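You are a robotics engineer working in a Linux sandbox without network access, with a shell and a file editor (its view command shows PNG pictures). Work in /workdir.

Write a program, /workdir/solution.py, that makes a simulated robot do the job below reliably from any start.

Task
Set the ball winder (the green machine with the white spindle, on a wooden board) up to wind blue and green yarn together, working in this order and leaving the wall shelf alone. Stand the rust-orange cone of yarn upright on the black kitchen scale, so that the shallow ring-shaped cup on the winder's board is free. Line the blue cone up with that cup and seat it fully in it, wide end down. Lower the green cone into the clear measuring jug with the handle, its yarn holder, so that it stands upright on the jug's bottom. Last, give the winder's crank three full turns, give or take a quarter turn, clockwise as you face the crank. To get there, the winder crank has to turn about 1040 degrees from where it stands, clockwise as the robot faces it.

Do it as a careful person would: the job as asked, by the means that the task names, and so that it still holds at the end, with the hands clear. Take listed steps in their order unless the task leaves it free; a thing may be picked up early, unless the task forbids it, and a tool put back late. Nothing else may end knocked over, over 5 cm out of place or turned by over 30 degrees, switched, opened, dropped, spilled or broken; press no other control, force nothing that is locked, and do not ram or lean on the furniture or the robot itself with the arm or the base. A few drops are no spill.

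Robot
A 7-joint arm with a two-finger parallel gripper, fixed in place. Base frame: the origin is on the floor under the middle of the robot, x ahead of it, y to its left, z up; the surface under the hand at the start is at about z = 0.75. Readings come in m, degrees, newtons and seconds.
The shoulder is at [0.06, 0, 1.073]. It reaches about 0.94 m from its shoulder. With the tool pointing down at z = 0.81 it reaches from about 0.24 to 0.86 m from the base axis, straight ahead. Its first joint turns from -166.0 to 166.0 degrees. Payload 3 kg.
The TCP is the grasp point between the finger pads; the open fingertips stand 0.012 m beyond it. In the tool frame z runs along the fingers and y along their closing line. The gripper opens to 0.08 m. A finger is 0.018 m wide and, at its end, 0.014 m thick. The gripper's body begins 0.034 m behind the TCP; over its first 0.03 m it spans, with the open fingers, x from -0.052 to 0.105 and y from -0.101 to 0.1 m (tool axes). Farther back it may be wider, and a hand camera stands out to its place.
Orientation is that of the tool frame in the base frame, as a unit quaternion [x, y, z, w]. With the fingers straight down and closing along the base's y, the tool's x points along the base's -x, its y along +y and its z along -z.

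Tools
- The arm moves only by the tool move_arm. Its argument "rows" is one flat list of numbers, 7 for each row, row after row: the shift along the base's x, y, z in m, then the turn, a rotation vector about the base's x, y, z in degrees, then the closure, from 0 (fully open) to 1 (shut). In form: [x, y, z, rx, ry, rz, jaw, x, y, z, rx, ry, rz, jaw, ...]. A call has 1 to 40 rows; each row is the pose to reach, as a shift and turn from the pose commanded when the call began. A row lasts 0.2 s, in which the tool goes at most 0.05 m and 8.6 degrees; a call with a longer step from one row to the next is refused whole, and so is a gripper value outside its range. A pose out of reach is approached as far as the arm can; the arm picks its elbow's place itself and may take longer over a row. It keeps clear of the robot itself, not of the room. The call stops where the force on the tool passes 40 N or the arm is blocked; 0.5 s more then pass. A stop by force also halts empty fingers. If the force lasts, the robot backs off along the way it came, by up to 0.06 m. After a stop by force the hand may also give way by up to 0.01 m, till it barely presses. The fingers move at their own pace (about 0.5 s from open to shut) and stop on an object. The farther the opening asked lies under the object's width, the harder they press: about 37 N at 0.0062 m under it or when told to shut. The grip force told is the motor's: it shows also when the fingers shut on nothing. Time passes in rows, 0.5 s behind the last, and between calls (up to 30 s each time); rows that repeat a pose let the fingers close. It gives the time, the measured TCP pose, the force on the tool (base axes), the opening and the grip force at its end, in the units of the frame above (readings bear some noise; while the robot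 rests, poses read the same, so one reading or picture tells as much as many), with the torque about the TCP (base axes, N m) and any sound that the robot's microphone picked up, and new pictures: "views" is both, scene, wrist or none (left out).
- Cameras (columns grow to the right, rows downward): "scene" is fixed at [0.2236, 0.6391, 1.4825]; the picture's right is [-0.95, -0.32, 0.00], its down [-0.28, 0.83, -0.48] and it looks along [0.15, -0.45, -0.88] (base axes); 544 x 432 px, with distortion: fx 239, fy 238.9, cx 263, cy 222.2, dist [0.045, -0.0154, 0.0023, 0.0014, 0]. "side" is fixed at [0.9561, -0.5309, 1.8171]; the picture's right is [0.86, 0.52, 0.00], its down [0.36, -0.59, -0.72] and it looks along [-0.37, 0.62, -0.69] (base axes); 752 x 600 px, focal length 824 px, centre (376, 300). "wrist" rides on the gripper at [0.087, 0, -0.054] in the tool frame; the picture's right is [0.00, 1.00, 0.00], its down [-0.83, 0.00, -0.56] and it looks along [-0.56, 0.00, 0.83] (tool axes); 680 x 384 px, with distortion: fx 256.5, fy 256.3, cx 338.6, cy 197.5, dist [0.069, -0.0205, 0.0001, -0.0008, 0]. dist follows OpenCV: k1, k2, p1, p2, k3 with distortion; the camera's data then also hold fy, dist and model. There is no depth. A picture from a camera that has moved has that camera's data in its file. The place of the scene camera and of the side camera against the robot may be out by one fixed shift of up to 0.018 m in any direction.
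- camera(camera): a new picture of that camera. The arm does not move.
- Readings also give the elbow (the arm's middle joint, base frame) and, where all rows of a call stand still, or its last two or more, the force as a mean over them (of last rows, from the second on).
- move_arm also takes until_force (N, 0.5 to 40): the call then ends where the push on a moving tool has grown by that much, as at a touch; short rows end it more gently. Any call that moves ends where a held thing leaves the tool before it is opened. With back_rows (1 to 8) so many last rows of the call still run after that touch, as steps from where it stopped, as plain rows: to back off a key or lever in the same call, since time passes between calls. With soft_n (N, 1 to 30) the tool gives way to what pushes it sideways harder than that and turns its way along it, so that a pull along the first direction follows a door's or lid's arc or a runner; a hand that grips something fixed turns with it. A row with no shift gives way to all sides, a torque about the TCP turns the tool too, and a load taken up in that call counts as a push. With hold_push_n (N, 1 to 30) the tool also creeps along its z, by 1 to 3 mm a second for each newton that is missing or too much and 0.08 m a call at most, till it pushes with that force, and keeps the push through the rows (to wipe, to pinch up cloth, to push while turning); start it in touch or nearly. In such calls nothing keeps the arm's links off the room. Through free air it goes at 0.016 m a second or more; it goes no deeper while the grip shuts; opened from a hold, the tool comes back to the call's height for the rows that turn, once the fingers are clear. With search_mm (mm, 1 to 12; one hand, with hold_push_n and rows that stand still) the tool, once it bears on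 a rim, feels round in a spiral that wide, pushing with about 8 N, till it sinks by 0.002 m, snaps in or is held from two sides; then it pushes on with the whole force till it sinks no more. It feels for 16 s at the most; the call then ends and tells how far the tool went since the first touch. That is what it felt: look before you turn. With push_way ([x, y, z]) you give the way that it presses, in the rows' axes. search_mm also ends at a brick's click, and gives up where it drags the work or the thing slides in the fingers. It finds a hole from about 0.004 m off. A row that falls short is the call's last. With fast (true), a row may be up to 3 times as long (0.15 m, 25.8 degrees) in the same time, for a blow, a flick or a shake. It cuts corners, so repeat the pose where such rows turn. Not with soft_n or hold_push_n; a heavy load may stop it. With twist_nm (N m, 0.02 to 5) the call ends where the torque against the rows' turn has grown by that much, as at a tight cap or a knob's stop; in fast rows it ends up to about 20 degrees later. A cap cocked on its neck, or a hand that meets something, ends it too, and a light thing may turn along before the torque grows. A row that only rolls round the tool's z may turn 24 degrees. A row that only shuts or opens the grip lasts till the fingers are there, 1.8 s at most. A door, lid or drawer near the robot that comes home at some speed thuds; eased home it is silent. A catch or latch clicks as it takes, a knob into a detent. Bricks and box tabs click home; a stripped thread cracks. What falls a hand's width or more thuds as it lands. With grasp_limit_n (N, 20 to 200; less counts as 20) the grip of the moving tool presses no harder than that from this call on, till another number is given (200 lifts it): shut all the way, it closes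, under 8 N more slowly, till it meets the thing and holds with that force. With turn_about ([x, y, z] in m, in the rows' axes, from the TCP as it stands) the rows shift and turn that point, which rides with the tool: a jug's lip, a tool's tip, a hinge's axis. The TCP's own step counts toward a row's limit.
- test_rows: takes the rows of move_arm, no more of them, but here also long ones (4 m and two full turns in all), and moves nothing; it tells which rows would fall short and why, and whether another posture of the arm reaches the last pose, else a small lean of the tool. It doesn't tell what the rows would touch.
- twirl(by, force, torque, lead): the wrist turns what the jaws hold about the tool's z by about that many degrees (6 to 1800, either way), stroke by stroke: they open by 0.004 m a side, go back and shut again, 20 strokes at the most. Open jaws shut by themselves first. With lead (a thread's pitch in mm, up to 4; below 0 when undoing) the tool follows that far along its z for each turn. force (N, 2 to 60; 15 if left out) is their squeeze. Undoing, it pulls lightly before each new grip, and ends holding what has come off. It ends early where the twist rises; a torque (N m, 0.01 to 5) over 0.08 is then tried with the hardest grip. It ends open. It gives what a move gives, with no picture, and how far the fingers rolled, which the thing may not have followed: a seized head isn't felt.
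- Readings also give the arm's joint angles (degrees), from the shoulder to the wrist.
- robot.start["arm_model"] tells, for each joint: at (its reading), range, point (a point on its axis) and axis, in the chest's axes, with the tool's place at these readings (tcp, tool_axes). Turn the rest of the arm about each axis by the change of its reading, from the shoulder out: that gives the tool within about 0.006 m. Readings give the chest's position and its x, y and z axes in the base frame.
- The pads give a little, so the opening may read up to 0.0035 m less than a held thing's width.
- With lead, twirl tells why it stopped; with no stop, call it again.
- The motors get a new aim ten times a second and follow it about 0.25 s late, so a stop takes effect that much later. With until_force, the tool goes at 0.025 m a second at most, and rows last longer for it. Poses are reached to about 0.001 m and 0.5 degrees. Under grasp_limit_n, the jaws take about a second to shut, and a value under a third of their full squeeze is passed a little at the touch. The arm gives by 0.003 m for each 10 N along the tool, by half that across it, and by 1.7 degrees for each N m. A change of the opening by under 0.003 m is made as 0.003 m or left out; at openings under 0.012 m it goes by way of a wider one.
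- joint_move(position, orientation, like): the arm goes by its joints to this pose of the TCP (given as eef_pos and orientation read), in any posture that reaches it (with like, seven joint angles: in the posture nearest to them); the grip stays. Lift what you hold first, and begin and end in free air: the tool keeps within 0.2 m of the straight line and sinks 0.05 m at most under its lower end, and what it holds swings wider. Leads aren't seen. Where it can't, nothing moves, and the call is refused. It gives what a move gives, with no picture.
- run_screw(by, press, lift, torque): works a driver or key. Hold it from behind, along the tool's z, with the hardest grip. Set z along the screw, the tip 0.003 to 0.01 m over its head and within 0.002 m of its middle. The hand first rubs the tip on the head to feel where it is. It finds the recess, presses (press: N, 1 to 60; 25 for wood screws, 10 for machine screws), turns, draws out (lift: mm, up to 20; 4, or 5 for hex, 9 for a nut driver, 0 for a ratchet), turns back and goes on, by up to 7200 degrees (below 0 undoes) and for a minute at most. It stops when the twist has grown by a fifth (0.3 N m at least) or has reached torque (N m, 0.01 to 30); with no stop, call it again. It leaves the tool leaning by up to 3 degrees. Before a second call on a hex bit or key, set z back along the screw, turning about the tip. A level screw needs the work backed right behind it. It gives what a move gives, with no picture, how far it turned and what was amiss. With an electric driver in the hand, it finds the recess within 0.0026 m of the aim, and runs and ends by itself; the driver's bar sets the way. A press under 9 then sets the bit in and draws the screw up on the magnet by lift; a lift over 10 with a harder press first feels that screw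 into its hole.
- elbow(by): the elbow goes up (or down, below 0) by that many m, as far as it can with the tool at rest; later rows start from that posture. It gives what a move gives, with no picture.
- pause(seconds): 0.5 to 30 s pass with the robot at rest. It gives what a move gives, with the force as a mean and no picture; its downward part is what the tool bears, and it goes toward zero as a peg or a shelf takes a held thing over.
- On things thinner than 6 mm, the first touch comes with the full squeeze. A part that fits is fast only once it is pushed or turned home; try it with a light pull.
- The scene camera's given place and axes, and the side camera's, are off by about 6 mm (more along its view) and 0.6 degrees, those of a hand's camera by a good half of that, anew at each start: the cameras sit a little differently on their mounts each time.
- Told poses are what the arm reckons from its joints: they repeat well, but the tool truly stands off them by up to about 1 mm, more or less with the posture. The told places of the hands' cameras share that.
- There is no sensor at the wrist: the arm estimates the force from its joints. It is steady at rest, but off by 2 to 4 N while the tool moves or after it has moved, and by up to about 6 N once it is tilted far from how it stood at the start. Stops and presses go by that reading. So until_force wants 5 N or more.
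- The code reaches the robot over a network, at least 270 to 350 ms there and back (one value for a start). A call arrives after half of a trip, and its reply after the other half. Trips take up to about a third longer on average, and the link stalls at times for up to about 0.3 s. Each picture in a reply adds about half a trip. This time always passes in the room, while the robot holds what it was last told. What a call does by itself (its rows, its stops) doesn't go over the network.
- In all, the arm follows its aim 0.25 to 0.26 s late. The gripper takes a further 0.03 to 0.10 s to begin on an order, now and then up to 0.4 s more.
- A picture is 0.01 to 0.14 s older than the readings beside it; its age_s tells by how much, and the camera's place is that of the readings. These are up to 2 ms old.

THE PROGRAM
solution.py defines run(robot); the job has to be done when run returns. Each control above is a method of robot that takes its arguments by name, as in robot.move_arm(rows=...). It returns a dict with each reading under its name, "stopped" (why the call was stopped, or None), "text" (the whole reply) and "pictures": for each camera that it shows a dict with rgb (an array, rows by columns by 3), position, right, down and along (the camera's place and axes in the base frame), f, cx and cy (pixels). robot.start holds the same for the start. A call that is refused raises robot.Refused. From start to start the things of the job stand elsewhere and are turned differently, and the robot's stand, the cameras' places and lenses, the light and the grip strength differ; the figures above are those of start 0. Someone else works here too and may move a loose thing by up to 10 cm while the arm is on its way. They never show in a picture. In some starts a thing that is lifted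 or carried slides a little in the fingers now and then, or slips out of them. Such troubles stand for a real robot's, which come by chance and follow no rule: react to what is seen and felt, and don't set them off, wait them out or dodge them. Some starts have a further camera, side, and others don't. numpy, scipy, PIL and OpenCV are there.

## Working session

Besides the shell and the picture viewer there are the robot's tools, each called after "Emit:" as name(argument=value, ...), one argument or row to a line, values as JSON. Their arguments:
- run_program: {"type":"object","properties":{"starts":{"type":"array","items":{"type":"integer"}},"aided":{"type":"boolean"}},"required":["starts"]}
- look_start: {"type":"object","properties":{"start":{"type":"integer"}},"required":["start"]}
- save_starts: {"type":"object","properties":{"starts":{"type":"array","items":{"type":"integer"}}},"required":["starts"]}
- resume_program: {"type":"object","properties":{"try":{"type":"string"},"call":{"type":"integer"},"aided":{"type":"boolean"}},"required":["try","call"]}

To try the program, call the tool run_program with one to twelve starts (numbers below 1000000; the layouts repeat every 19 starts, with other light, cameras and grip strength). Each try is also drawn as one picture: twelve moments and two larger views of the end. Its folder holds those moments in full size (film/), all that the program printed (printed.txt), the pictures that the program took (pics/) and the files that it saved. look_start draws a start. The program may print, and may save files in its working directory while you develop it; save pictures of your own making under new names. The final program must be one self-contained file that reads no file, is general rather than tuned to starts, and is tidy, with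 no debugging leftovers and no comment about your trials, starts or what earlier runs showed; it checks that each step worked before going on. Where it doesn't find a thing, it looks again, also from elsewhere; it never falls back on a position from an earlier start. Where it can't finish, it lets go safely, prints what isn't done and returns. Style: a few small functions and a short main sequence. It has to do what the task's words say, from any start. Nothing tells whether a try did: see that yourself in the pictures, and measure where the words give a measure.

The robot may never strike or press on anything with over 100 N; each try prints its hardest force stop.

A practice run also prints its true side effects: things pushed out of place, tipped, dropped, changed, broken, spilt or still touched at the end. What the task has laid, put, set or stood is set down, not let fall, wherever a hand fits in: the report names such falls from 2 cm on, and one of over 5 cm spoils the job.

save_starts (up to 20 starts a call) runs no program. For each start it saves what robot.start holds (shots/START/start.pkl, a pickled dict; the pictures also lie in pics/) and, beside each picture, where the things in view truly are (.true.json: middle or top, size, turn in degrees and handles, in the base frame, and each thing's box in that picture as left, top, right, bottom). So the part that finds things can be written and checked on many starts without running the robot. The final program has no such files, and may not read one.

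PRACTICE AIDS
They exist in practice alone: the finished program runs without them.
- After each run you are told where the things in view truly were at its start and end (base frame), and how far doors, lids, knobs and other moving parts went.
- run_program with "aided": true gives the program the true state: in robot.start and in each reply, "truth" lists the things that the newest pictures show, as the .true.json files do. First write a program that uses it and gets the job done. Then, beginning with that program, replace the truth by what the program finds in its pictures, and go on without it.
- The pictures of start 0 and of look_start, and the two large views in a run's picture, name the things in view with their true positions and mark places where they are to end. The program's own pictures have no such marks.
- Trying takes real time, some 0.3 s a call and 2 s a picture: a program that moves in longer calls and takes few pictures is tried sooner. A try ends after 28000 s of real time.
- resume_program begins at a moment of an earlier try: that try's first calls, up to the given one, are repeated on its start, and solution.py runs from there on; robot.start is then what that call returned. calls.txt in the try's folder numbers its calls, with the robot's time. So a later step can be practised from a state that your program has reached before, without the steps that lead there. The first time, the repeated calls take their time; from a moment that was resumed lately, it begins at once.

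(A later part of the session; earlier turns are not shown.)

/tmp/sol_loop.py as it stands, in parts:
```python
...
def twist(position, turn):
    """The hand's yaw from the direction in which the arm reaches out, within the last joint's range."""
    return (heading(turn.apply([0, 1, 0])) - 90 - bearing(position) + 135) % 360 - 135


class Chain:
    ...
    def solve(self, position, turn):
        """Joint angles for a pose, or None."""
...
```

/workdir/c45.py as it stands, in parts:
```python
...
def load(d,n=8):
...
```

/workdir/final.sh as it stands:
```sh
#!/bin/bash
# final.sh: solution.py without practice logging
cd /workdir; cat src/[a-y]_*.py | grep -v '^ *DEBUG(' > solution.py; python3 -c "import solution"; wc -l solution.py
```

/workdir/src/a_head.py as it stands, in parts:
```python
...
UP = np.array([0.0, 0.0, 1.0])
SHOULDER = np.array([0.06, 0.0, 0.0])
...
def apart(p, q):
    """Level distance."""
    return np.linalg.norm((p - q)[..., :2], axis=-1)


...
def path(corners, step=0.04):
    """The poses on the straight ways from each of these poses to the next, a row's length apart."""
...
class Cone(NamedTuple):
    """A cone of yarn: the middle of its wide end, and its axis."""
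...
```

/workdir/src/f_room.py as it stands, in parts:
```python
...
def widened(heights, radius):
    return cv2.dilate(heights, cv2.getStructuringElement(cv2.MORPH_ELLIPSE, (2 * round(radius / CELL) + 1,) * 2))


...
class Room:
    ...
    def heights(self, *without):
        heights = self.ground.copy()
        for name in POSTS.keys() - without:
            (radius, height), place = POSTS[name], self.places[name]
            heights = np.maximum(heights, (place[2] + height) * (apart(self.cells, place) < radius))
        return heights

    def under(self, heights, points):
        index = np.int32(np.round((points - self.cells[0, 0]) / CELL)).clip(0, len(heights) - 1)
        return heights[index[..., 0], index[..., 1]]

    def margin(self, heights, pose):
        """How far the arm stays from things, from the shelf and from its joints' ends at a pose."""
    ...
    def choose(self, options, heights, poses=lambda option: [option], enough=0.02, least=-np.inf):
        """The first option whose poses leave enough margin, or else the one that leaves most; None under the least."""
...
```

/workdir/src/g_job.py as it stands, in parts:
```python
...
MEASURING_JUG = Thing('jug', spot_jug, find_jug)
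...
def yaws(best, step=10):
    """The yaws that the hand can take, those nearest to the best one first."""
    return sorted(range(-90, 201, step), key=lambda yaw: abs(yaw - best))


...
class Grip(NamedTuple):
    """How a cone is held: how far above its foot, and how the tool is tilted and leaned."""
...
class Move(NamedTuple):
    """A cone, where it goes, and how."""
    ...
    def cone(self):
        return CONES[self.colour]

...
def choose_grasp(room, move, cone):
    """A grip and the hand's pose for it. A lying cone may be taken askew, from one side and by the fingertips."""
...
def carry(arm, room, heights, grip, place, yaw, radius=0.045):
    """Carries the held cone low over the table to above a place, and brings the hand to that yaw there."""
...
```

```bash
cd /workdir && for r in 040_start30002 040_start30003 040_start30004; do echo == $r; awk 'NR>0{ if (prev!="") printf "%s:%s%.1f ", $1, substr($4,1,1), $2-prev; prev=$2}' runs/$r/calls.txt; echo; done; head -3 runs/040_start30002/calls.txt; echo; grep -v "^   " runs/041_start30003/log.txt | sed -n 66,150p | cut -c1-120
```

```text
== 040_start30002
2:c0.4 3:j1.9 4:c0.4 5:j1.9 6:c0.4 7:j1.9 8:c0.4 9:j2.0 10:c0.3 11:j3.5 12:j2.4 13:j2.5 14:c0.3 15:j2.0 16:c0.4 17:j1.9 18:c0.5 19:j12.9 20:m1.8 21:c0.4 22:m2.5 23:j2.6 24:m3.8 25:c0.4 26:m3.7 27:j1.5 28:m2.7 29:c0.3 30:m3.7 31:j3.0 32:m3.4 33:c0.3 34:m3.8 35:c0.4 36:m2.0 37:m7.9 38:c0.4 39:m3.2 40:m1.9 41:m3.4 42:m2.1 43:c0.3 44:m2.0 45:c0.3 46:m2.4 47:c0.3 48:m2.8 49:j3.9 50:m3.0 51:c0.3 52:m3.5 53:j3.2 54:m1.6 55:c0.3 56:m2.3 57:c0.4 58:m3.3 59:c0.5 60:m3.8 61:c0.4 62:m2.0 63:m8.4 64:c0.4 65:m3.3 66:m1.9 67:m3.5 68:m4.4 69:j3.1 70:m3.0 71:c0.4 72:m2.2 73:c0.3 74:m3.6 75:j1.6 76:m2.7 77:c0.3 78:m3.7 79:j3.0 80:m1.6 81:c0.5 82:m2.0 83:j2.5 84:m1.6 85:c0.3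 86:m2.5 87:c0.3 88:m2.7 89:j2.9 90:m2.3 91:c0.3 92:m3.9 93:c0.3 94:m2.1 95:m3.7 96:m9.1 97:c0.4 98:m8.8 99:m1.7 100:m3.5 101:m2.7 102:m1.9 103:c0.4 104:m1.9 105:c0.4 106:m2.5 107:c0.4 108:m2.5 109:j3.8 110:m2.4 111:c0.3 112:m2.4 113:c0.3 114:m2.1 115:m2.1 116:j2.1 117:j2.1 118:m2.3 119:m5.0 120:m2.8 121:m1.7 122:m2.8 123:m2.2 124:m2.7 125:m2.1 126:m2.6 127:m2.2 128:m2.8 129:m2.1 130:m2.9 131:m2.2 132:m2.8 133:m2.5 134:m2.6 135:m2.1 136:m2.8 137:m2.0 138:m2.8 139:m2.3 140:m3.1 141:m2.3 142:m2.6 143:m2.3 144:m2.7 145:m2.6 146:m2.8 147:m2.3 148:m2.7 149:m2.3 150:m2.6 151:m2.3 152:m2.7 153:m1.8 154:m2.8 155:m1.8 156:m2.8 157:m2.3 158:m2.5 159:m2.3 160:m2.7 161:m1.8 162:m2.9 163:m2.7 164:m2.8 165:m2.3 166:m2.6 167:m2.2 168:m1.9 169:m2.8 170:j2.0 171:m1.6 172:m2.3 173:c0.4 174:m2.7 175:c0.3 
== 040_start30003
2:c0.3 3:j2.3 4:c0.4 5:j2.2 6:c0.4 7:j2.2 8:c0.3 9:j2.3 10:c0.4 11:j4.4 12:j3.2 13:c0.3 14:j1.8 15:c0.3 16:j1.8 17:c0.4 18:j13.6 19:m2.9 20:c0.3 21:m4.9 22:c0.4 23:m3.1 24:c0.3 25:m3.9 26:j2.3 27:j2.4 28:m3.7 29:c0.4 30:m3.9 31:c0.3 32:m2.1 33:m9.9 34:c0.4 35:m3.9 36:m1.9 37:m3.4 38:m2.2 39:c0.3 40:m2.1 41:c0.4 42:m2.4 43:c0.4 44:m3.5 45:j3.3 46:m2.8 47:c0.3 48:m3.4 49:j2.0 50:j2.2 51:m1.7 52:c0.4 53:m2.3 54:c0.4 55:m3.4 56:c0.4 57:m3.9 58:c0.4 59:m2.1 60:m8.8 61:c0.4 62:m3.2 63:m1.8 64:m3.5 65:m3.7 66:j3.5 67:m2.9 68:c0.4 69:m2.0 70:c0.4 71:m2.9 72:c0.4 73:m5.3 74:c0.4 75:m3.2 76:c0.4 77:m2.0 78:j2.2 79:m1.7 80:c0.3 81:m2.5 82:j2.2 83:j2.1 84:m2.1 85:c0.4 86:m3.9 87:c0.4 88:m2.0 89:m4.7 90:c0.3 91:m3.2 92:m2.8 93:c0.4 94:m8.7 95:m1.7 96:m3.4 97:m2.6 98:m1.9 99:c0.4 100:m1.9 101:c0.5 102:m2.4 103:c0.4 104:m2.4 105:j2.2 106:m1.7 107:c0.3 108:m3.0 109:c0.3 110:m2.4 111:m2.3 112:j2.6 113:m2.1 114:m4.9 115:m2.9 116:m2.3 117:m2.8 118:m2.3 119:m2.7 120:m2.3 121:m2.6 122:m2.1 123:m2.8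 124:m2.7 125:m2.8 126:m2.3 127:m2.8 128:m2.5 129:m3.2 130:m2.2 131:m2.9 132:m2.3 133:m2.9 134:m2.4 135:m2.7 136:m2.3 137:m1.3 138:m2.7 139:j2.4 140:m2.1 141:m2.1 142:c0.3 143:m2.8 144:c0.3 145:m2.4 146:m2.8 147:m7.6 148:m2.6 149:m2.4 150:m2.8 151:m2.3 152:m2.9 153:m1.9 154:m2.8 155:m2.4 156:m2.6 157:m2.6 158:m2.8 159:m1.7 160:m2.9 161:m1.9 162:m2.7 163:m2.1 164:m2.7 165:m2.3 166:m2.7 167:m2.7 168:m2.8 169:m2.5 170:m2.8 171:m2.3 172:m2.7 173:m2.1 174:m1.9 175:m3.3 176:m2.1 177:c0.3 178:m2.7 179:c0.3 
== 040_start30004
2:c0.3 3:j2.0 4:c0.4 5:j2.0 6:c0.3 7:j2.1 8:c0.3 9:j1.9 10:c0.4 11:j4.3 12:j3.0 13:c0.4 14:j1.8 15:c0.3 16:j2.0 17:c0.4 18:j12.8 19:m2.0 20:c0.3 21:m4.8 22:c0.3 23:m2.7 24:c0.3 25:m3.7 26:j1.7 27:m3.6 28:c0.3 29:m3.8 30:c0.3 31:m2.0 32:m9.6 33:c0.3 34:m3.4 35:m1.8 36:m3.5 37:m2.0 38:c0.4 39:m1.9 40:c0.3 41:m2.2 42:c0.3 43:m2.7 44:j2.5 45:j2.5 46:m3.2 47:c0.4 48:m3.6 49:j3.1 50:m1.6 51:c0.3 52:m2.3 53:c0.4 54:m3.3 55:c0.3 56:m3.9 57:c0.3 58:m2.0 59:m9.2 60:c0.3 61:m3.5 62:m1.8 63:m3.5 64:m3.9 65:j3.3 66:m3.2 67:c0.4 68:m1.9 69:c0.3 70:m2.5 71:c0.3 72:m3.6 73:j3.0 74:m1.7 75:c0.3 76:m3.1 77:c0.3 78:m2.8 79:c0.3 80:m2.6 81:j2.7 82:j2.8 83:m2.0 84:c0.3 85:m3.8 86:c0.3 87:m2.0 88:m6.8 89:c0.3 90:m8.7 91:m1.6 92:m3.4 93:m2.6 94:m1.8 95:c0.3 96:m1.9 97:c0.3 98:m2.4 99:c0.3 100:m2.4 101:j3.5 102:m2.4 103:c0.3 104:m2.6 105:c0.3 106:m2.2 107:m1.9 108:j2.1 109:m2.3 110:m5.0 111:m2.7 112:m1.8 113:m2.8 114:m1.8 115:m2.6 116:m1.9 117:m2.5 118:m1.9 119:m2.7 120:m1.6 121:m2.8 122:m2.7 123:m2.7 124:m1.8 125:m2.6 126:m1.7 127:m2.7 128:m1.8 129:m2.8 130:m1.8 131:m2.7 132:m1.9 133:m2.5 134:m1.8 135:m2.8 136:m1.8 137:m2.8 138:m2.5 139:m2.8 140:m1.8 141:m7.4 142:m1.8 143:m2.8 144:m1.8 145:m2.8 146:m1.8 147:m2.7 148:m1.6 149:m2.5 150:m2.3 151:m2.6 152:m1.9 153:m2.7 154:m2.7 155:m2.7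 156:m1.7 157:m2.6 158:m1.6 159:m1.8 160:m2.7 161:j2.0 162:m1.6 163:m2.3 164:c0.3 165:m2.7 166:c0.3 
1 2.3 s joint_move
2 2.7 s camera
3 4.6 s joint_move

66 t150 move_ 12 move_to/look_down/seek [0.714, 0.49, 1.01] r0.82 tw133 ti-34 w 0.0 F [1.8, -0.2, 0.4] q [31, 45, 15, 69
67 t152 move_ 4 grip/look_down/seek [0.714, 0.49, 1.01] r0.82 tw133 ti-34 w 0.0796 F [1.9, -0.2, 0.4] q [31, 45, 15, 69,
68 PIC 23 look_down seek move_cone
69 t156 move_ 11 move_to/look_down/seek [0.678, 0.209, 1.01] r0.65 tw132 ti-34 w 0.0796 F [2.0, -0.6, 1.1] q [15, 14, 8,
70 PIC 24 look_down seek move_cone
71 t159 move_ 6 move_to/look_down/seek [0.589, 0.286, 1.01] r0.60 tw132 ti-34 w 0.0796 F [3.4, 0.6, 1.0] q [19, 7, 13, 1
72 PIC 25 look_down seek move_cone
73 t163 move_ 9 move_to/look_down/seek [0.734, 0.134, 1.01] r0.69 tw133 ti-34 w 0.0796 F [2.8, 1.5, 0.1] q [10, 20, 5, 1
74 PIC 26 look_down seek move_cone
75 t166 move_ 6 move_to/look_down/seek [0.654, 0.223, 1.01] r0.63 tw132 ti-34 w 0.0796 F [4.6, -1.0, 1.4] q [15, 12, 9, 
76 PIC 27 look_down seek move_cone
77 t170 move_ 7 move_to/pick/move_cone [0.764, 0.137, 0.904] r0.72 tw137 ti-42 w 0.0796 F [1.4, 2.0, 2.8] q [15, 35, 0, 
78 t173 move_ 4 pick/move_cone/rust_onto_scale [0.76, 0.13, 0.845] r0.71 tw138 ti-42 w 0.0796 F [2.4, 1.9, 4.5] q [16, 4
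79 t175 move_ 4 grip/pick/move_cone [0.76, 0.13, 0.845] r0.71 tw138 ti-42 w 0.0542 F [2.8, 1.3, 2.5] q [16, 40, -2, 100,
80 t180 move_ 16 carry/deliver/move_cone [0.754, 0.482, 0.904] r0.84 tw140 ti-33 w 0.0542 F [2.7, 1.3, -1.0] q [28, 58, 
81 PIC 28 deliver move_cone rust_onto_scale
82 t185 move_ 4 set_down/deliver/move_cone [0.764, 0.49, 0.859] r0.86 tw140 ti-33 w 0.0542 F [0.6, 0.2, 2.9] q [30, 67, 
83 t187 move_ 4 grip/release/set_down [0.764, 0.49, 0.859] r0.86 tw140 ti-33 w 0.08 F [1.0, 0.6, 2.8] q [30, 67, 16, 52,
84 t190 move_ 3 release/set_down/deliver [0.764, 0.49, 0.919] r0.86 tw140 ti-33 w 0.08 F [2.3, 0.6, -0.4] q [29, 61, 17,
85 t192 move_ 6 move_to/look_down/seek [0.722, 0.497, 1.01] r0.83 tw133 ti-34 w 0.08 F [3.2, 0.0, 0.7] q [30, 48, 18, 65
86 PIC 29 look_down seek move_cone
87 t195 move_ 4 move_to/look_down/seek [0.722, 0.498, 1.01] r0.83 tw133 ti-34 w 0.08 F [2.7, -1.3, 1.9] q [30, 48, 17, 6
88 PIC 30 look_down seek move_cone
89 t197 move_ 6 move_to/look_down/seek [0.612, 0.543, 1.01] r0.77 tw133 ti-34 w 0.08 F [3.1, 0.5, 1.5] q [34, 36, 20, 83
90 PIC 31 look_down seek move_cone
91 t204 move_ 20 move_to/look_down/seek [0.893, -0.076, 0.98] r0.84 tw180 ti-34 w 0.08 F [0.5, -0.1, 0.4] q [-24, 48, 24
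92 PIC 32 look_down seek move_cone
93 t207 move_ 10 withdraw/move_to/look_down [0.658, -0.054, 1.039] r0.60 tw180 ti-34 w 0.08 F [2.0, 0.7, -0.7] q [-54, 2
94 t210 joint 0 swing/move_to/look_down [0.529, 0.142, 1.04] r0.49 tw156 ti-28 w 0.08 F [1.8, 0.4, -0.5] q [-3, -17, 22,
95 t212 joint 0 swing/move_to/look_down [0.378, 0.224, 1.04] r0.39 tw131 ti-34 w 0.08 F [3.7, -1.5, 1.1] q [42, -34, 1, 
96 t214 move_ 4 move_to/look_down/seek [0.378, 0.225, 1.01] r0.39 tw130 ti-34 w 0.08 F [2.9, 1.0, 0.9] q [40, -29, 2, 16
97 PIC 33 look_down seek move_cone
98 t217 move_ 6 move_to/look_down/seek [0.272, 0.271, 1.01] r0.34 tw130 ti-34 w 0.08 F [4.4, 0.2, 1.9] q [54, -41, 6, 17
99 PIC 34 look_down seek move_cone
100 t221 move_ 8 move_to/pick/move_cone [0.417, 0.214, 0.902] r0.42 tw120 ti-33 w 0.08 F [1.5, -0.7, 2.6] q [28, -5, 8, 
101 PIC 35 still_there pick move_cone
102 t225 move_ 4 pick/move_cone/blue_into_cup [0.417, 0.213, 0.842] r0.42 tw120 ti-33 w 0.08 F [2.5, 0.3, 3.0] q [27, 7,
103 PIC 36 still_there pick move_cone
104 t227 move_ 4 grip/pick/move_cone [0.416, 0.213, 0.842] r0.42 tw120 ti-33 w 0.0535 F [2.1, 0.9, 2.2] q [27, 6, 7, 152
105 t236 move_ 28 carry/deliver/move_cone [0.935, -0.08, 0.903] r0.88 tw190 ti-33 w 0.0535 F [1.6, 0.8, 0.0] q [-24, 68,
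106 PIC 37 deliver move_cone blue_into_cup
107 t240 move_ 4 set_down/deliver/move_cone [0.934, -0.08, 0.858] r0.88 tw190 ti-33 w 0.0535 F [1.7, 0.0, 3.7] q [-23, 7
108 t242 move_ 4 grip/release/set_down [0.934, -0.079, 0.858] r0.88 tw190 ti-33 w 0.08 F [3.1, -0.6, 2.7] q [-22, 72, 31
109 t245 move_ 3 release/set_down/deliver [0.934, -0.08, 0.919] r0.88 tw190 ti-33 w 0.08 F [2.5, 1.6, -1.8] q [-24, 66, 
110 t249 move_ 13 withdraw/move_to/look_down [0.657, -0.054, 1.04] r0.60 tw190 ti-33 w 0.08 F [3.2, 1.1, 0.5] q [-90, 13
111 t253 joint 0 swing/move_to/look_down [0.657, -0.054, 1.04] r0.60 tw180 ti-34 w 0.08 F [3.8, 0.2, 0.6] q [-14, 1, 9, 
112 t256 move_ 10 move_to/look_down/seek [0.893, -0.076, 0.979] r0.84 tw180 ti-34 w 0.08 F [1.7, 0.6, 0.7] q [-10, 45, 5
113 PIC 38 look_down seek move_cone
114 t258 move_ 4 move_to/look_down/seek [0.892, -0.077, 0.98] r0.84 tw180 ti-34 w 0.08 F [2.3, 1.8, -0.5] q [-10, 44, 6,
115 PIC 39 look_down seek move_cone
116 t261 move_ 9 move_to/look_down/seek [0.853, 0.058, 0.98] r0.80 tw133 ti-34 w 0.08 F [1.2, 1.7, 2.5] q [24, 43, -22, 
117 PIC 40 look_down seek move_cone
118 t267 move_ 18 move_to/look_down/seek [0.442, 0.454, 1.01] r0.59 tw132 ti-34 w 0.08 F [3.5, 0.0, 0.1] q [63, 6, -10, 
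119 PIC 41 look_down seek move_cone
120 t271 move_ 10 move_to/look_down/seek [0.539, 0.201, 1.01] r0.52 tw132 ti-34 w 0.08 F [2.8, 1.7, -0.3] q [55, -7, -28
121 PIC 42 look_down seek move_cone
122 t273 move_ 6 move_to/look_down/seek [0.445, 0.271, 1.01] r0.47 tw131 ti-34 w 0.08 F [3.1, -0.7, 1.2] q [60, -15, -20
123 PIC 43 look_down seek move_cone
124 t276 move_ 4 withdraw/move_to/pick [0.445, 0.271, 1.04] r0.47 tw131 ti-34 w 0.08 F [3.9, -1.9, 0.6] q [60, -18, -19,
125 t280 joint 0 swing/move_to/pick [0.576, 0.182, 1.04] r0.55 tw0 ti-0 w 0.08 F [2.2, -0.8, 0.2] q [28, 2, -9, 121, 0, 
126 t282 move_ 6 move_to/pick/move_cone [0.576, 0.182, 0.911] r0.55 tw0 ti0 w 0.08 F [0.4, -1.0, 0.2] q [27, 13, -8, 128
127 PIC 44 still_there pick move_cone
128 t286 move_ 4 pick/move_cone/green_into_jug [0.576, 0.182, 0.851] r0.55 tw0 ti0 w 0.08 F [2.5, -1.2, 1.6] q [26, 20, 
129 PIC 45 still_there pick move_cone
130 t288 move_ 4 grip/pick/move_cone [0.576, 0.182, 0.851] r0.55 tw0 ti0 w 0.0514 F [1.6, -1.2, 1.6] q [26, 20, -7, 128,
131 t293 move_ 15 carry/deliver/move_cone [0.484, 0.456, 1.044] r0.62 tw-50 ti0 w 0.0497 F [2.0, -1.9, -2.1] q [43, 14, 
132 PIC 46 deliver move_cone green_into_jug
133 t302 move_ 7 set_down/deliver/move_cone [0.484, 0.454, 0.863] r0.62 tw-50 ti0 w 0.0497 F [2.8, -1.1, -0.2] q [45, 28
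134 t304 move_ 4 grip/release/set_down [0.484, 0.454, 0.863] r0.62 tw-50 ti0 w 0.0547 F [2.9, -1.5, 1.4] q [45, 28, 2, 1
135 t308 move_ 3 release/set_down/deliver [0.484, 0.454, 0.923] r0.62 tw-50 ti0 w 0.0547 F [2.0, -0.6, -0.5] q [45, 22, 
136 t311 move_ 9 move_to/look_down/seek [0.526, 0.455, 1.01] r0.65 tw-42 ti-34 w 0.0547 F [-0.2, -1.9, -0.3] q [33, 42, 
137 t312 move_ 4 grip/look_down/seek [0.526, 0.455, 1.01] r0.65 tw-42 ti-34 w 0.0797 F [-0.2, -1.9, -0.3] q [33, 42, 7, 
138 PIC 47 look_down seek move_cone
139 t315 move_ 4 move_to/look_down/seek [0.525, 0.456, 1.01] r0.65 tw-42 ti-34 w 0.0797 F [-0.3, -1.7, 0.2] q [33, 42, 7
140 PIC 48 look_down seek move_cone
141 t318 move_ 7 move_to/look_down/seek [0.407, 0.49, 1.01] r0.60 tw-42 ti-34 w 0.0797 F [0.9, -0.5, -0.2] q [39, 30, 12
142 PIC 49 look_down seek move_cone
143 t321 move_ 4 withdraw/move_to/look_down [0.407, 0.49, 1.041] r0.60 tw-42 ti-34 w 0.0797 F [0.7, -2.8, -1.7] q [39, 2
144 t324 joint 0 swing/move_to/look_down [0.66, 0.004, 1.04] r0.60 tw-45 ti-22 w 0.0797 F [0.9, -1.9, 0.0] q [-4, 21, -1
145 t326 move_ 4 move_to/look_down/see_crank [0.663, 0.001, 1.01] r0.60 tw-45 ti-22 w 0.0797 F [1.6, -1.5, 1.0] q [-4, 2
146 PIC 50 look_down see_crank turn_crank
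147 t329 move_ 9 move_to/look_down/see_crank [0.685, -0.196, 0.949] r0.65 tw-43 ti-34 w 0.0797 F [0.4, -1.0, 1.6] q [-20
148 PIC 51 look_down see_crank turn_crank
149 t332 move_ 4 grip/wind/turn_crank [0.685, -0.195, 0.95] r0.65 tw-43 ti-34 w 0.0299 F [-0.3, -0.5, -0.4] q [-20, 45, 
150 t334 move_ 7 withdraw/move_to/wind [0.633, -0.18, 1.04] r0.60 tw-43 ti-34 w 0.0299 F [1.4, -2.2, -2.6] q [-19, 29, -
```

```bash
cd /workdir && cat > solution.py <<'EOF'
def run(robot):
    print(robot.start['text'][:700])
EOF
```

```text
(no output)
```

Emit:
resume_program(
  try="040_start30002",
  call=98,
)

```text
start 30002: the program ran to its end; ended at 224 s after 0 calls; force stops 1, the hardest at 40 N; side effects: cone green is still touched; picture: runs/042_start30002/film.png
truly, at the start (base frame, m): cone of yarn middle [0.357, -0.824, 0.825], turned -135.0 degrees; kitchen scale pan top [0.628, -0.303, 0.768], turned -135.0 degrees; cone of yarn middle [0.091, -0.494, 0.809], turned -35.0 degrees; cone cup of the ball winder top [0.357, -0.824, 0.766], turned -135.0 degrees; cone of yarn middle [0.114, -0.285, 0.809], turned 128.0 degrees; dye jug top [0.365, -0.12, 0.754], turned 91.0 degrees; winder crank middle [0.161, -0.654, 0.83], turned to 40.0 degrees (shut 0.0, open 360.0); counter key middle [0.235, -0.543, 0.807], slid to -0.0 (shut 0.0, open 0.005); number wheel middle [0.248, -0.525, 0.777], turned to -0.0 degrees (shut 0.0, open 360.0); row counter middle [0.247, -0.53, 0.775], turned -135.0 degrees; stirring stick middle [0.398, -0.684, 1.235], turned -135.0 degrees; index card middle [0.414, -0.385, 0.75], turned -135.0 degrees; ink pad middle [0.523, -0.481, 0.758], turned -135.0 degrees; measuring jug middle [0.365, -0.106, 0.822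], turned 91.0 degrees; winder spindle middle [0.251, -0.718, 0.838], turned to 200.0 degrees (shut 0.0, open 360.0); kitchen scale tare button middle [0.515, -0.268, 0.769], slid to -0.0 (shut 0.0, open 0.002)
truly, at the end (base frame, m): cone of yarn middle [0.627, -0.303, 0.827], turned -105.0 degrees; kitchen scale pan top [0.628, -0.303, 0.768], turned -135.0 degrees; cone of yarn middle [0.357, -0.819, 0.825], turned 4.0 degrees; cone cup of the ball winder top [0.357, -0.824, 0.766], turned -135.0 degrees; cone of yarn middle [0.365, -0.121, 0.822], turned 15.0 degrees; dye jug top [0.365, -0.12, 0.754], turned 91.0 degrees; winder crank middle [0.161, -0.654, 0.83], turned to 40.0 degrees (shut 0.0, open 360.0); measuring jug middle [0.365, -0.106, 0.822], turned 91.0 degrees; sponge middle [0.467, 0.014, 0.766]; kitchen scale tare button middle [0.515, -0.268, 0.769], slid to -0.0 (shut 0.0, open 0.002); index card middle [0.414, -0.385, 0.75], turned -135.0 degrees; kitchen scale middle [0.615, -0.29, 0.759], turned -135.0 degrees; lock of wool middle [0.58, 0.099, 0.76], turned -135.0 degrees; wire drum brush middle [0.647, 0.067, 0.761], turned -135.0 degrees; lock of wool middle [0.541, 0.138, 0.76], turned -135.0 degrees; hanging batten middle [0.689, 0.018, 0.756], turned -135.0 degrees
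truly, parts that move: winder crank turns from 0 (shut) to 360 (open) degrees: 40 at the start, 40 to 40 on the way, 40 at the end; counter key slides from 0 (shut) to 5 (open) mm: -0 at the start, -0 to -0 on the way, -0 at the end; number wheel turns from 0 (shut) to 360 (open) degrees: -0 at the start, -0 to -0 on the way, -0 at the end; winder spindle turns from 0 (shut) to 360 (open) degrees: 200 at the start, 200 to 200 on the way, 200 at the end; kitchen scale tare button slides from 0 (shut) to 2 (open) mm: -0 at the start, -0 to -0 on the way, -0 at the end; carder feed roller turns from 0 (shut) to 360 (open) degrees: 0 at the start, 0 to 0 on the way, 0 at the end; mister trigger turns from 0 (shut) to 20 (open) degrees: -0 at the start, -0 to -0 on the way, -0 at the end; button box lid turns from 0 (shut) to 100 (open) degrees: -0 at the start, -0 to -0 on the way, -0 at the end
clock: 223.7
eef_pos: [0.3644, -0.1206, 0.8631]
orientation: [0.438, 0.899, 0.001, 0.001]
wrist_force: [-0.1, 0.9, -0.6]
wrist_torque: [-0.15, -0.19, -0.07]
gripper_width: 0.0515
grip_force: 31.1
joint angles: [-24.7, -10.4, 3.6, 169.4, 2.0, 20.9, 28.9]
elbow: [0.0839, -0.0051, 1.399]
joints allow a turn about the tool's z of: [130.0, -280.0]
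chest position: [0.0002, 0.0002, 1.073]
chest axes: [[1.0, 0.0, 0.0], [0.0, 1.0, 0.0], [0.0, 0.0, 1.0]]
stops so far: 1, the hardest at 40 N
```

Emit:
resume_program(
  try="040_start30002",
  call=63,
)

```text
start 30002: the program ran to its end; ended at 139 s after 0 calls; force stops 0; side effects: cone blue is still touched; picture: runs/043_start30002/film.png
truly, at the start (base frame, m): cone of yarn middle [0.357, -0.824, 0.825], turned -135.0 degrees; kitchen scale pan top [0.628, -0.303, 0.768], turned -135.0 degrees; cone of yarn middle [0.091, -0.494, 0.809], turned -35.0 degrees; cone cup of the ball winder top [0.357, -0.824, 0.766], turned -135.0 degrees; cone of yarn middle [0.114, -0.285, 0.809], turned 128.0 degrees; dye jug top [0.365, -0.12, 0.754], turned 91.0 degrees; winder crank middle [0.161, -0.654, 0.83], turned to 40.0 degrees (shut 0.0, open 360.0); counter key middle [0.235, -0.543, 0.807], slid to -0.0 (shut 0.0, open 0.005); number wheel middle [0.248, -0.525, 0.777], turned to -0.0 degrees (shut 0.0, open 360.0); row counter middle [0.247, -0.53, 0.775], turned -135.0 degrees; stirring stick middle [0.398, -0.684, 1.235], turned -135.0 degrees; index card middle [0.414, -0.385, 0.75], turned -135.0 degrees; ink pad middle [0.523, -0.481, 0.758], turned -135.0 degrees; measuring jug middle [0.365, -0.106, 0.822], turned 91.0 degrees; winder spindle middle [0.251, -0.718, 0.838], turned to 200.0 degrees (shut 0.0, open 360.0); kitchen scale tare button middle [0.515, -0.268, 0.769], slid to -0.0 (shut 0.0, open 0.002)
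truly, at the end (base frame, m): cone of yarn middle [0.627, -0.303, 0.827], turned -105.0 degrees; kitchen scale pan top [0.628, -0.303, 0.768], turned -135.0 degrees; cone of yarn middle [0.359, -0.82, 0.865], turned 4.0 degrees; cone cup of the ball winder top [0.357, -0.824, 0.766], turned -135.0 degrees; cone of yarn middle [0.114, -0.285, 0.809], turned 128.0 degrees; dye jug top [0.365, -0.12, 0.754], turned 91.0 degrees; winder crank middle [0.161, -0.654, 0.83], turned to 40.0 degrees (shut 0.0, open 360.0); winder spindle middle [0.251, -0.718, 0.838], turned to 200.0 degrees (shut 0.0, open 360.0); pen pot middle [0.495, -0.778, 0.799], turned -135.0 degrees; weaving comb middle [0.368, -0.636, 0.755], turned -135.0 degrees; water beaker middle [0.544, -0.7, 0.797], turned -135.0 degrees; rubber stamp middle [0.481, -0.608, 0.789], turned -135.0 degrees; yellow weft row middle [0.115, -0.907, 0.781], slid to 0.06 (shut 0.0, open 0.09); lap loom middle [0.106, -0.898, 0.767], turned -135.0 degrees; counter key middle [0.235, -0.543, 0.807], slid to -0.0 (shut 0.0, open 0.005); row counter middle [0.247, -0.53, 0.775], turned -135.0 degrees
truly, parts that move: winder crank turns from 0 (shut) to 360 (open) degrees: 40 at the start, 40 to 40 on the way, 40 at the end; counter key slides from 0 (shut) to 5 (open) mm: -0 at the start, -0 to -0 on the way, -0 at the end; number wheel turns from 0 (shut) to 360 (open) degrees: -0 at the start, -0 to -0 on the way, -0 at the end; winder spindle turns from 0 (shut) to 360 (open) degrees: 200 at the start, 200 to 200 on the way, 200 at the end; kitchen scale tare button slides from 0 (shut) to 2 (open) mm: -0 at the start, -0 to -0 on the way, -0 at the end; carder feed roller turns from 0 (shut) to 360 (open) degrees: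 0 at the start, 0 to 0 on the way, 0 at the end; mister trigger turns from 0 (shut) to 20 (open) degrees: -0 at the start, -0 to -0 on the way, -0 at the end; button box lid turns from 0 (shut) to 100 (open) degrees: -0 at the start, -0 to -0 on the way, -0 at the end
clock: 138.5
eef_pos: [0.3577, -0.8251, 0.9031]
orientation: [-0.544, 0.78, -0.178, -0.254]
wrist_force: [-1.9, 0.9, -1.8]
mean force: [-1.68, 0.96, -1.8]
wrist_torque: [-0.18, 0.01, -0.1]
gripper_width: 0.0518
grip_force: 27.3
joint angles: [-73.1, 68.5, 14.2, 44.0, -49.7, 48.3, -113.1]
elbow: [0.173, -0.304, 1.115]
joints allow a turn about the tool's z of: [240.0, -90.0]
chest position: [0.0002, 0.0002, 1.073]
chest axes: [[1.0, 0.0, 0.0], [0.0, 1.0, 0.0], [0.0, 0.0, 1.0]]
```

Emit:
resume_program(
  try="040_start30002",
  call=95,
)

```text
start 30002: the program ran to its end; ended at 210 s after 0 calls; force stops 0; side effects: cone green is still touched; picture: runs/044_start30002/film.png
truly, at the start (base frame, m): cone of yarn middle [0.357, -0.824, 0.825], turned -135.0 degrees; kitchen scale pan top [0.628, -0.303, 0.768], turned -135.0 degrees; cone of yarn middle [0.091, -0.494, 0.809], turned -35.0 degrees; cone cup of the ball winder top [0.357, -0.824, 0.766], turned -135.0 degrees; cone of yarn middle [0.114, -0.285, 0.809], turned 128.0 degrees; dye jug top [0.365, -0.12, 0.754], turned 91.0 degrees; winder crank middle [0.161, -0.654, 0.83], turned to 40.0 degrees (shut 0.0, open 360.0); counter key middle [0.235, -0.543, 0.807], slid to -0.0 (shut 0.0, open 0.005); number wheel middle [0.248, -0.525, 0.777], turned to -0.0 degrees (shut 0.0, open 360.0); row counter middle [0.247, -0.53, 0.775], turned -135.0 degrees; stirring stick middle [0.398, -0.684, 1.235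], turned -135.0 degrees; index card middle [0.414, -0.385, 0.75], turned -135.0 degrees; ink pad middle [0.523, -0.481, 0.758], turned -135.0 degrees; measuring jug middle [0.365, -0.106, 0.822], turned 91.0 degrees; winder spindle middle [0.251, -0.718, 0.838], turned to 200.0 degrees (shut 0.0, open 360.0); kitchen scale tare button middle [0.515, -0.268, 0.769], slid to -0.0 (shut 0.0, open 0.002)
truly, at the end (base frame, m): cone of yarn middle [0.627, -0.303, 0.827], turned -105.0 degrees; kitchen scale pan top [0.628, -0.303, 0.768], turned -135.0 degrees; cone of yarn middle [0.357, -0.82, 0.825], turned 3.0 degrees; cone cup of the ball winder top [0.357, -0.824, 0.766], turned -135.0 degrees; cone of yarn middle [0.364, -0.122, 1.003], turned 15.0 degrees; dye jug top [0.365, -0.12, 0.754], turned 91.0 degrees; winder crank middle [0.161, -0.654, 0.83], turned to 40.0 degrees (shut 0.0, open 360.0); measuring jug middle [0.365, -0.106, 0.822], turned 91.0 degrees; sponge middle [0.467, 0.014, 0.766]; kitchen scale tare button middle [0.515, -0.268, 0.769], slid to -0.0 (shut 0.0, open 0.002); index card middle [0.414, -0.385, 0.75], turned -135.0 degrees; kitchen scale middle [0.615, -0.29, 0.759], turned -135.0 degrees; lock of wool middle [0.58, 0.099, 0.76], turned -135.0 degrees; wire drum brush middle [0.647, 0.067, 0.761], turned -135.0 degrees; lock of wool middle [0.541, 0.138, 0.76], turned -135.0 degrees
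truly, parts that move: winder crank turns from 0 (shut) to 360 (open) degrees: 40 at the start, 40 to 40 on the way, 40 at the end; counter key slides from 0 (shut) to 5 (open) mm: -0 at the start, -0 to -0 on the way, -0 at the end; number wheel turns from 0 (shut) to 360 (open) degrees: -0 at the start, -0 to -0 on the way, -0 at the end; winder spindle turns from 0 (shut) to 360 (open) degrees: 200 at the start, 200 to 200 on the way, 200 at the end; kitchen scale tare button slides from 0 (shut) to 2 (open) mm: -0 at the start, -0 to -0 on the way, -0 at the end; yellow weft row slides from 0 (shut) to 90 (open) mm: 60 at the start, 60 to 60 on the way, 60 at the end; button box lid turns from 0 (shut) to 100 (open) degrees: -0 at the start, -0 to -0 on the way, -0 at the end
clock: 209.7
eef_pos: [0.364, -0.122, 1.0456]
orientation: [0.44, 0.898, 0.0, 0.0]
wrist_force: [0.2, 1.0, -2.6]
mean force: [0.21, 0.91, -2.61]
wrist_torque: [-0.22, -0.08, -0.19]
gripper_width: 0.0514
grip_force: 32.0
joint angles: [-24.1, -39.1, 2.2, 158.7, 1.6, 60.4, 29.0]
elbow: [-0.062, 0.058, 1.37]
joints allow a turn about the tool's z of: [140.0, -290.0]
chest position: [0.0002, 0.0002, 1.073]
chest axes: [[1.0, 0.0, 0.0], [0.0, 1.0, 0.0], [0.0, 0.0, 1.0]]
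```

Emit:
resume_program(
  try="040_start30002",
  call=96,
)

```text
start 30002: the program ran to its end; ended at 219 s after 0 calls; force stops 0; side effects: cone green is still touched; picture: runs/045_start30002/film.png
truly, at the start (base frame, m): cone of yarn middle [0.357, -0.824, 0.825], turned -135.0 degrees; kitchen scale pan top [0.628, -0.303, 0.768], turned -135.0 degrees; cone of yarn middle [0.091, -0.494, 0.809], turned -35.0 degrees; cone cup of the ball winder top [0.357, -0.824, 0.766], turned -135.0 degrees; cone of yarn middle [0.114, -0.285, 0.809], turned 128.0 degrees; dye jug top [0.365, -0.12, 0.754], turned 91.0 degrees; winder crank middle [0.161, -0.654, 0.83], turned to 40.0 degrees (shut 0.0, open 360.0); counter key middle [0.235, -0.543, 0.807], slid to -0.0 (shut 0.0, open 0.005); number wheel middle [0.248, -0.525, 0.777], turned to -0.0 degrees (shut 0.0, open 360.0); row counter middle [0.247, -0.53, 0.775], turned -135.0 degrees; stirring stick middle [0.398, -0.684, 1.235], turned -135.0 degrees; index card middle [0.414, -0.385, 0.75], turned -135.0 degrees; ink pad middle [0.523, -0.481, 0.758], turned -135.0 degrees; measuring jug middle [0.365, -0.106, 0.822], turned 91.0 degrees; winder spindle middle [0.251, -0.718, 0.838], turned to 200.0 degrees (shut 0.0, open 360.0); kitchen scale tare button middle [0.515, -0.268, 0.769], slid to -0.0 (shut 0.0, open 0.002)
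truly, at the end (base frame, m): cone of yarn middle [0.627, -0.303, 0.827], turned -105.0 degrees; kitchen scale pan top [0.628, -0.303, 0.768], turned -135.0 degrees; cone of yarn middle [0.357, -0.82, 0.825], turned 3.0 degrees; cone cup of the ball winder top [0.357, -0.824, 0.766], turned -135.0 degrees; cone of yarn middle [0.616, 0.023, 1.196], turned -95.0 degrees; winder crank middle [0.161, -0.654, 0.83], turned to 40.0 degrees (shut 0.0, open 360.0)
truly, parts that move: winder crank turns from 0 (shut) to 360 (open) degrees: 40 at the start, 40 to 40 on the way, 40 at the end; counter key slides from 0 (shut) to 5 (open) mm: -0 at the start, -0 to -0 on the way, -0 at the end; number wheel turns from 0 (shut) to 360 (open) degrees: -0 at the start, -0 to -0 on the way, -0 at the end; winder spindle turns from 0 (shut) to 360 (open) degrees: 200 at the start, 200 to 200 on the way, 200 at the end; kitchen scale tare button slides from 0 (shut) to 2 (open) mm: -0 at the start, -0 to -0 on the way, -0 at the end
clock: 218.9
eef_pos: [0.6163, 0.0225, 1.2388]
orientation: [0.987, 0.16, -0.001, -0.001]
wrist_force: [-1.3, 1.9, -1.8]
wrist_torque: [-0.31, -0.1, -0.29]
gripper_width: 0.0514
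grip_force: 31.0
joint angles: [-134.2, -87.4, 39.9, 87.1, 89.5, 140.4, 118.9]
elbow: [0.3159, 0.1869, 1.151]
out of reach, approached as far as the arm can: row 28 (row 28: joint 7 at its end (1 is at the shoulder); short by 0.02 m and 3.0 degrees)
joints allow a turn about the tool's z of: [0.0, -330.0]
chest position: [0.0003, 0.0002, 1.073]
chest axes: [[1.0, 0.0, -0.0001], [0.0, 1.0, 0.0], [0.0001, 0.0, 1.0]]
```

```bash
cd /workdir && sed -n 90,100p runs/040_start30002/calls.txt; ls runs/040_start30002 runs/040_start30002/pics | head -70; cat runs/044_start30002/calls.txt | tail -5
```

```text
90 195.1 s move_arm
91 195.4 s camera
92 199.3 s move_arm
93 199.6 s camera
94 201.7 s move_arm
95 205.4 s move_arm
96 214.5 s move_arm
97 214.9 s camera
98 223.7 s move_arm
99 225.4 s move_arm
100 228.9 s move_arm
runs/040_start30002:
calls.txt
film
film.png
pics
printed.txt
solution.py

runs/040_start30002/pics:
000_scene.json
000_scene.png
000_side.json
000_side.png
000_wrist.json
000_wrist.png
002_wrist.json
002_wrist.png
004_wrist.json
004_wrist.png
007_wrist.json
007_wrist.png
009_wrist.json
009_wrist.png
011_wrist.json
011_wrist.png
016_wrist.json
016_wrist.png
019_wrist.json
019_wrist.png
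021_wrist.json
021_wrist.png
025_wrist.json
025_wrist.png
030_wrist.json
030_wrist.png
035_wrist.json
035_wrist.png
041_wrist.json
041_wrist.png
043_wrist.json
043_wrist.png
048_wrist.json
048_wrist.png
055_wrist.json
055_wrist.png
057_wrist.json
057_wrist.png
059_wrist.json
059_wrist.png
065_wrist.json
065_wrist.png
070_wrist.json
070_wrist.png
073_wrist.json
073_wrist.png
075_wrist.json
075_wrist.png
078_wrist.json
078_wrist.png
082_wrist.json
082_wrist.png
091_wrist.json
091_wrist.png
093_wrist.json
093_wrist.png
098_wrist.json
098_wrist.png
102_wrist.json
102_wrist.png
107_wrist.json
91 195.2 s camera
92 199.0 s move_arm
93 199.4 s camera
94 201.4 s move_arm
95 209.7 s move_arm
```

```bash
cd /workdir && ./final.sh; cat c45.py; sed -n 1,60p c47.py; cut -c1-200 exp_res.py | head -40; cat build.sh
```

```text
1059 solution.py
# rebuilds the room of a finished try from its pictures
import json,glob,pickle,sys,numpy as np
from PIL import Image
import solution as S
from solution import *
S.DEBUG=lambda *a:None
def load(d,n=8):
    cam=Camera(); views=[]
    for f in sorted(glob.glob(d+'/pics/*_wrist.json'))[1:n+1]:
        p=json.load(open(f)); p['rgb']=np.array(Image.open(f[:-5]+'.png').convert('RGB'))
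        v=View(p,cam); R=np.array([p['right'],p['down'],p['along']]).T@np.linalg.inv(np.array([[0,1,0],[-0.83,0,-0.56],[-0.56,0,0.83]]).T)
        turn=Rot.from_matrix(R); pos=np.array(p['position'])-turn.apply(CAMERA)
        for side in(-1,1): v.hide(pos+turn.apply((FINGER+(0,0.04,0))*(1,side,1)))
        views.append(v)
    cam.balance(views[:5]); cam.calibrate(views); winder=find_winder(views)
    places={t.name:spotted(t,views) for t in(SCALE,MEASURING_JUG)}
    for c in('blue','green'): places[f'{c} cone']=spotted(CONES[c],views,partial(find_standing,colour=c,reach=0.03))
    st=pickle.load(open('shots/1/start.pkl','rb'))
    room=Room(Chain(st),views,winder,{**places,'cup':winder.cup,'rust cone':places['scale']})
    return room
if __name__=='__main__':
    room=load('runs/034_start2015'); pickle.dump(room,open('room2015.pkl','wb'))
    H=room.heights('blue cone')
    for y in(-0.4923,-0.4924,-0.4925,-0.4926):
        w=room.route(H,np.array([0.0897,y,0.75]),room.places['cup'],0.045)
        print(y,len(w),w[-3:].round(3).tolist())
from c45 import *
rng=np.random.default_rng(int(sys.argv[1]))
class A:
    slid=0
    def __init__(s,pose): s.position,s.turn=pose; s.way=None
    @property
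    def pose(s): return s.position,s.turn
    def follow(s,p,step=0.04): s.way=path([s.pose,*p],0.01); s.corners=p; return True
bad=n=0; worst=[]
for d in sorted(glob.glob('runs/03[34]_start20*'))[int(sys.argv[1])::2]:
    try: room=load(d)
    except Exception as e: print(d,'load',repr(e)[:60]); continue
    g=slanted_grip(room); base=dict(room.places)
    moves=[Move('rust',SCALE,0.04,g),Move('blue',WINDER_CUP,0.011,g),Move('green',MEASURING_JUG,0.014,Grip(0.101,0),0,0.055)]
    for k in range(6):
        m=moves[k%3]; room.places=dict(base)
        if m.colour=='rust': room.places['rust cone']=base['cup']
        if m.colour=='green': room.places['blue cone']=base['cup']
        H=room.heights(m.cone.name); foot=room.places[m.cone.name]
        if m.colour!='rust' or k>2:
            for _ in range(200):
                f=at_height(foot+rng.uniform(0,0.1 if m.colour!='rust' else 0.35)*unit(rng.uniform(0,360)),TABLE)
                if room.under(widened(H,0.04),f)<=TABLE and 0.26<apart(f,SHOULDER)<0.85: foot=f; break
        foot=np.r_[np.round(foot[:2]/CELL)*CELL+CELL/2*rng.integers(0,2,2),foot[2]].round(4); room.places[m.cone.name]=foot
        grip,pose=choose_grasp(room,m,Cone(foot)); n+=1
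        if grip!=m.grip: print(d[-4:],m.colour,foot.round(3),'grip',grip); continue
        place=room.places[m.target.name]; arm=A((pose[0].round(4),pose[1]))
        yaw=room.choose(yaws(m.yaw),room.heights(m.cone.name,m.target.name),lambda y:[grip.pose(place+z*UP,y) for z in(0,0.04)])
        if not carry(arm,room,H,grip,place,yaw): print(d[-4:],m.colour,foot.round(3),'no way'); bad+=1; continue
        P=np.array([p for p,_ in arm.way]); far=apart(P,P[0])>0.02
        clear=(P[:,2]-grip.height-room.under(widened(H,0.036),P))[far].min()
        hand=min(room.margin(H,p) for p in arm.way[::3]); step=max(apart(a[0],b[0]) for a,b in zip(arm.corners,arm.corners[1:]))
        worst.append((clear,hand,step))
        if clear<0.015 or hand<-0.005 or step>0.07: print(d[-4:],m.colour,foot.round(3),'clear %.3f hand %.3f step %.3f'%(clear,hand,step)); bad+=1
w=np.array(worst); print('cases',n,'flagged',bad,'min clear',w[:,0].min().round(3),'min hand',w[:,1].min().round(3),'max step',w[:,2].max().round(3))

def run(robot):
    import pickle,base64,zlib
    d=pickle.loads(zlib.decompress(base64.b64decode(b'eJzt3X2sbWl90PE7wAwyaaoiqVWJUmN0ogHE1v7RSs7VIXOQsSMvxZAGMr1z7xk6ONw73rk3hb6YqkEkXsTKoYSiwQTxXaL+0QLS3htalT+wZYrtRdtKkNgoYIqm1NQ01rPuuc/MwzNr7fWy11
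    robot.start=dict(robot.start,arm_model=d['model'])
    arm=Arm(robot); room=Room.__new__(Room); room.chain=arm.chain; room.winder=Winder(*map(np.array,d['winder']))
    room.places={k:np.array(v) for k,v in d['places'].items()}; room.cells=grid(at_height(SHOULDER,TABLE),1.05,CELL); room.ground=np.float64(d['ground']).round(4)
    room.places['blue cone']=at_height(arm.position,TABLE)
    arm.camera.mount=np.array([0.0013378591696465655, -0.00012528499105329144, -0.0035620914506810813, 0.0023469099208053667, 0.0018158784862517703, -0.004354746426913608]); arm.camera.cast=np.array([
    try: blue_into_cup(arm,room); print('done')
    except Unfinished as e: print('FAILED',e)
#!/bin/bash
# build.sh [main file]: solution.py with practice logging
cd /workdir; cat src/[a-y]_*.py $1 src/z_log.py > solution.py; python3 -c "import solution"
```

```bash
cd /workdir && cat > c48.py <<'EOF'
from c45 import *
room=load('runs/040_start30002'); pickle.dump(room,open('room30002.pkl','wb'))
print({k:v.round(3) for k,v in room.places.items()})
class A:
    slid=0
    def __init__(s,pose): s.position,s.turn=pose; s.way=None
    @property
    def pose(s): return s.position,s.turn
    def follow(s,p,step=0.04): s.way=path([s.pose,*p],step); s.corners=p; return True
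m=Move('green',MEASURING_JUG,0.014,Grip(0.101,0),0,0.055)
room.places['blue cone']=room.places['cup']
H=room.heights(m.cone.name); foot=room.places[m.cone.name]
grip,pose=choose_grasp(room,m,Cone(foot)); print(grip,pose[0],twist(*pose))
place=room.places['jug']; arm=A(pose)
yaw=room.choose(yaws(m.yaw),room.heights(m.cone.name,m.target.name),lambda y:[grip.pose(place+z*UP,y) for z in(0,0.04)])
carry(arm,room,H,grip,place,yaw)
for p in arm.way:
    q=room.chain.solve(*p); print(p[0].round(3),'r%.3f tw%.0f'%(apart(p[0],SHOULDER),twist(*p)),None if q is None else np.degrees(q).round(),'m %.3f'%room.margin(H,p),'foot over %.3f'%(p[0][2]-0.101-room.under(widened(H,0.036),p[0])))
print(np.degrees(room.chain.limits).round())
EOF
python3 c48.py
```

```text
{'scale': array([ 0.623, -0.304,  0.768]), 'jug': array([ 0.364, -0.121,  0.754]), 'blue cone': array([ 0.09 , -0.497,  0.75 ]), 'green cone': array([ 0.113, -0.288,  0.75 ]), 'cup': array([ 0.357, -0.824,  0.766]), 'rust cone': array([ 0.623, -0.304,  0.768])}
Grip(height=0.101, tilt=0, lean=0) [ 0.113  -0.2875  0.851 ] -30.0
[ 0.113 -0.288  0.851] r0.292 tw-30 [-80. -13.   0. 175.  -0.  18.  30.] m 0.012 foot over 0.000
[ 0.113 -0.288  0.874] r0.292 tw-30 [-80. -19.   0. 175.  -0.  24.  30.] m 0.013 foot over 0.022
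[ 0.113 -0.288  0.896] r0.292 tw-30 [-80. -25.   0. 175.  -0.  30.  30.] m 0.014 foot over 0.045
[ 0.14  -0.315  0.896] r0.325 tw-31 [-76. -18.   0. 169.  -0.  29.  31.] m 0.020 foot over 0.045
[ 0.17  -0.334  0.896] r0.352 tw-32 [-72. -14.   0. 165.  -0.  29.  32.] m 0.020 foot over 0.045
[ 0.2   -0.328  0.896] r0.357 tw-32 [-67. -13.   0. 164.  -0.  29.  32.] m 0.020 foot over 0.045
[ 0.23  -0.321  0.896] r0.363 tw-33 [-62. -12.   0. 163.  -0.  29.  33.] m 0.020 foot over 0.045
[ 0.26  -0.32   0.896] r0.377 tw-34 [-58.  -9.   0. 160.  -0.  29.  34.] m 0.020 foot over 0.045
[ 0.29  -0.318  0.896] r0.392 tw-35 [-54.  -7.   0. 157.  -0.  30.  35.] m 0.021 foot over 0.045
[ 0.32  -0.309  0.896] r0.404 tw-35 [-50.  -5.   0. 155.  -0.  30.  35.] m 0.021 foot over 0.045
[ 0.327 -0.303  0.933] r0.404 tw-36 [-49. -11.   0. 154.  -0.  37.  36.] m 0.026 foot over 0.082
[ 0.334 -0.297  0.971] r0.404 tw-36 [-47. -16.   0. 152.  -0.  43.  36.] m 0.030 foot over 0.120
[ 0.342 -0.291  1.008] r0.405 tw-36 [-46. -20.   0. 150.  -0.  50.  36.] m 0.035 foot over 0.157
[ 0.349 -0.285  1.045] r0.406 tw-36 [-45. -23.   0. 147.  -0.  56.  36.] m 0.039 foot over 0.194
[ 0.364 -0.255  1.045] r0.397 tw-37 [-40. -25.   0. 148.  -0.  57.  37.] m 0.040 foot over 0.045
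[ 0.365 -0.225  1.045] r0.379 tw-38 [-36. -28.   0. 151.  -0.  57.  38.] m 0.040 foot over 0.045
[ 0.365 -0.195  1.045] r0.362 tw-38 [-33. -32.   0. 154.  -0.  58.  38.] m 0.041 foot over 0.045
[ 0.365 -0.165  1.045] r0.347 tw-39 [-28. -35.   0. 156.  -0.  59.  39.] m 0.041 foot over 0.045
[ 0.364 -0.121  1.045] r0.328 tw-40 [-22. -39.   0. 159.  -0.  60.  40.] m 0.042 foot over 0.045
[ 0.364 -0.121  1.045] r0.328 tw-40 [-22. -39.   0. 159.  -0.  60.  40.] m 0.042 foot over 0.045
[[-164.  164.]
 [ -99.   99.]
 [-164.  164.]
 [   6.  182.]
 [-164.  164.]
 [ -33.  179.]
 [-209.  119.]]
```

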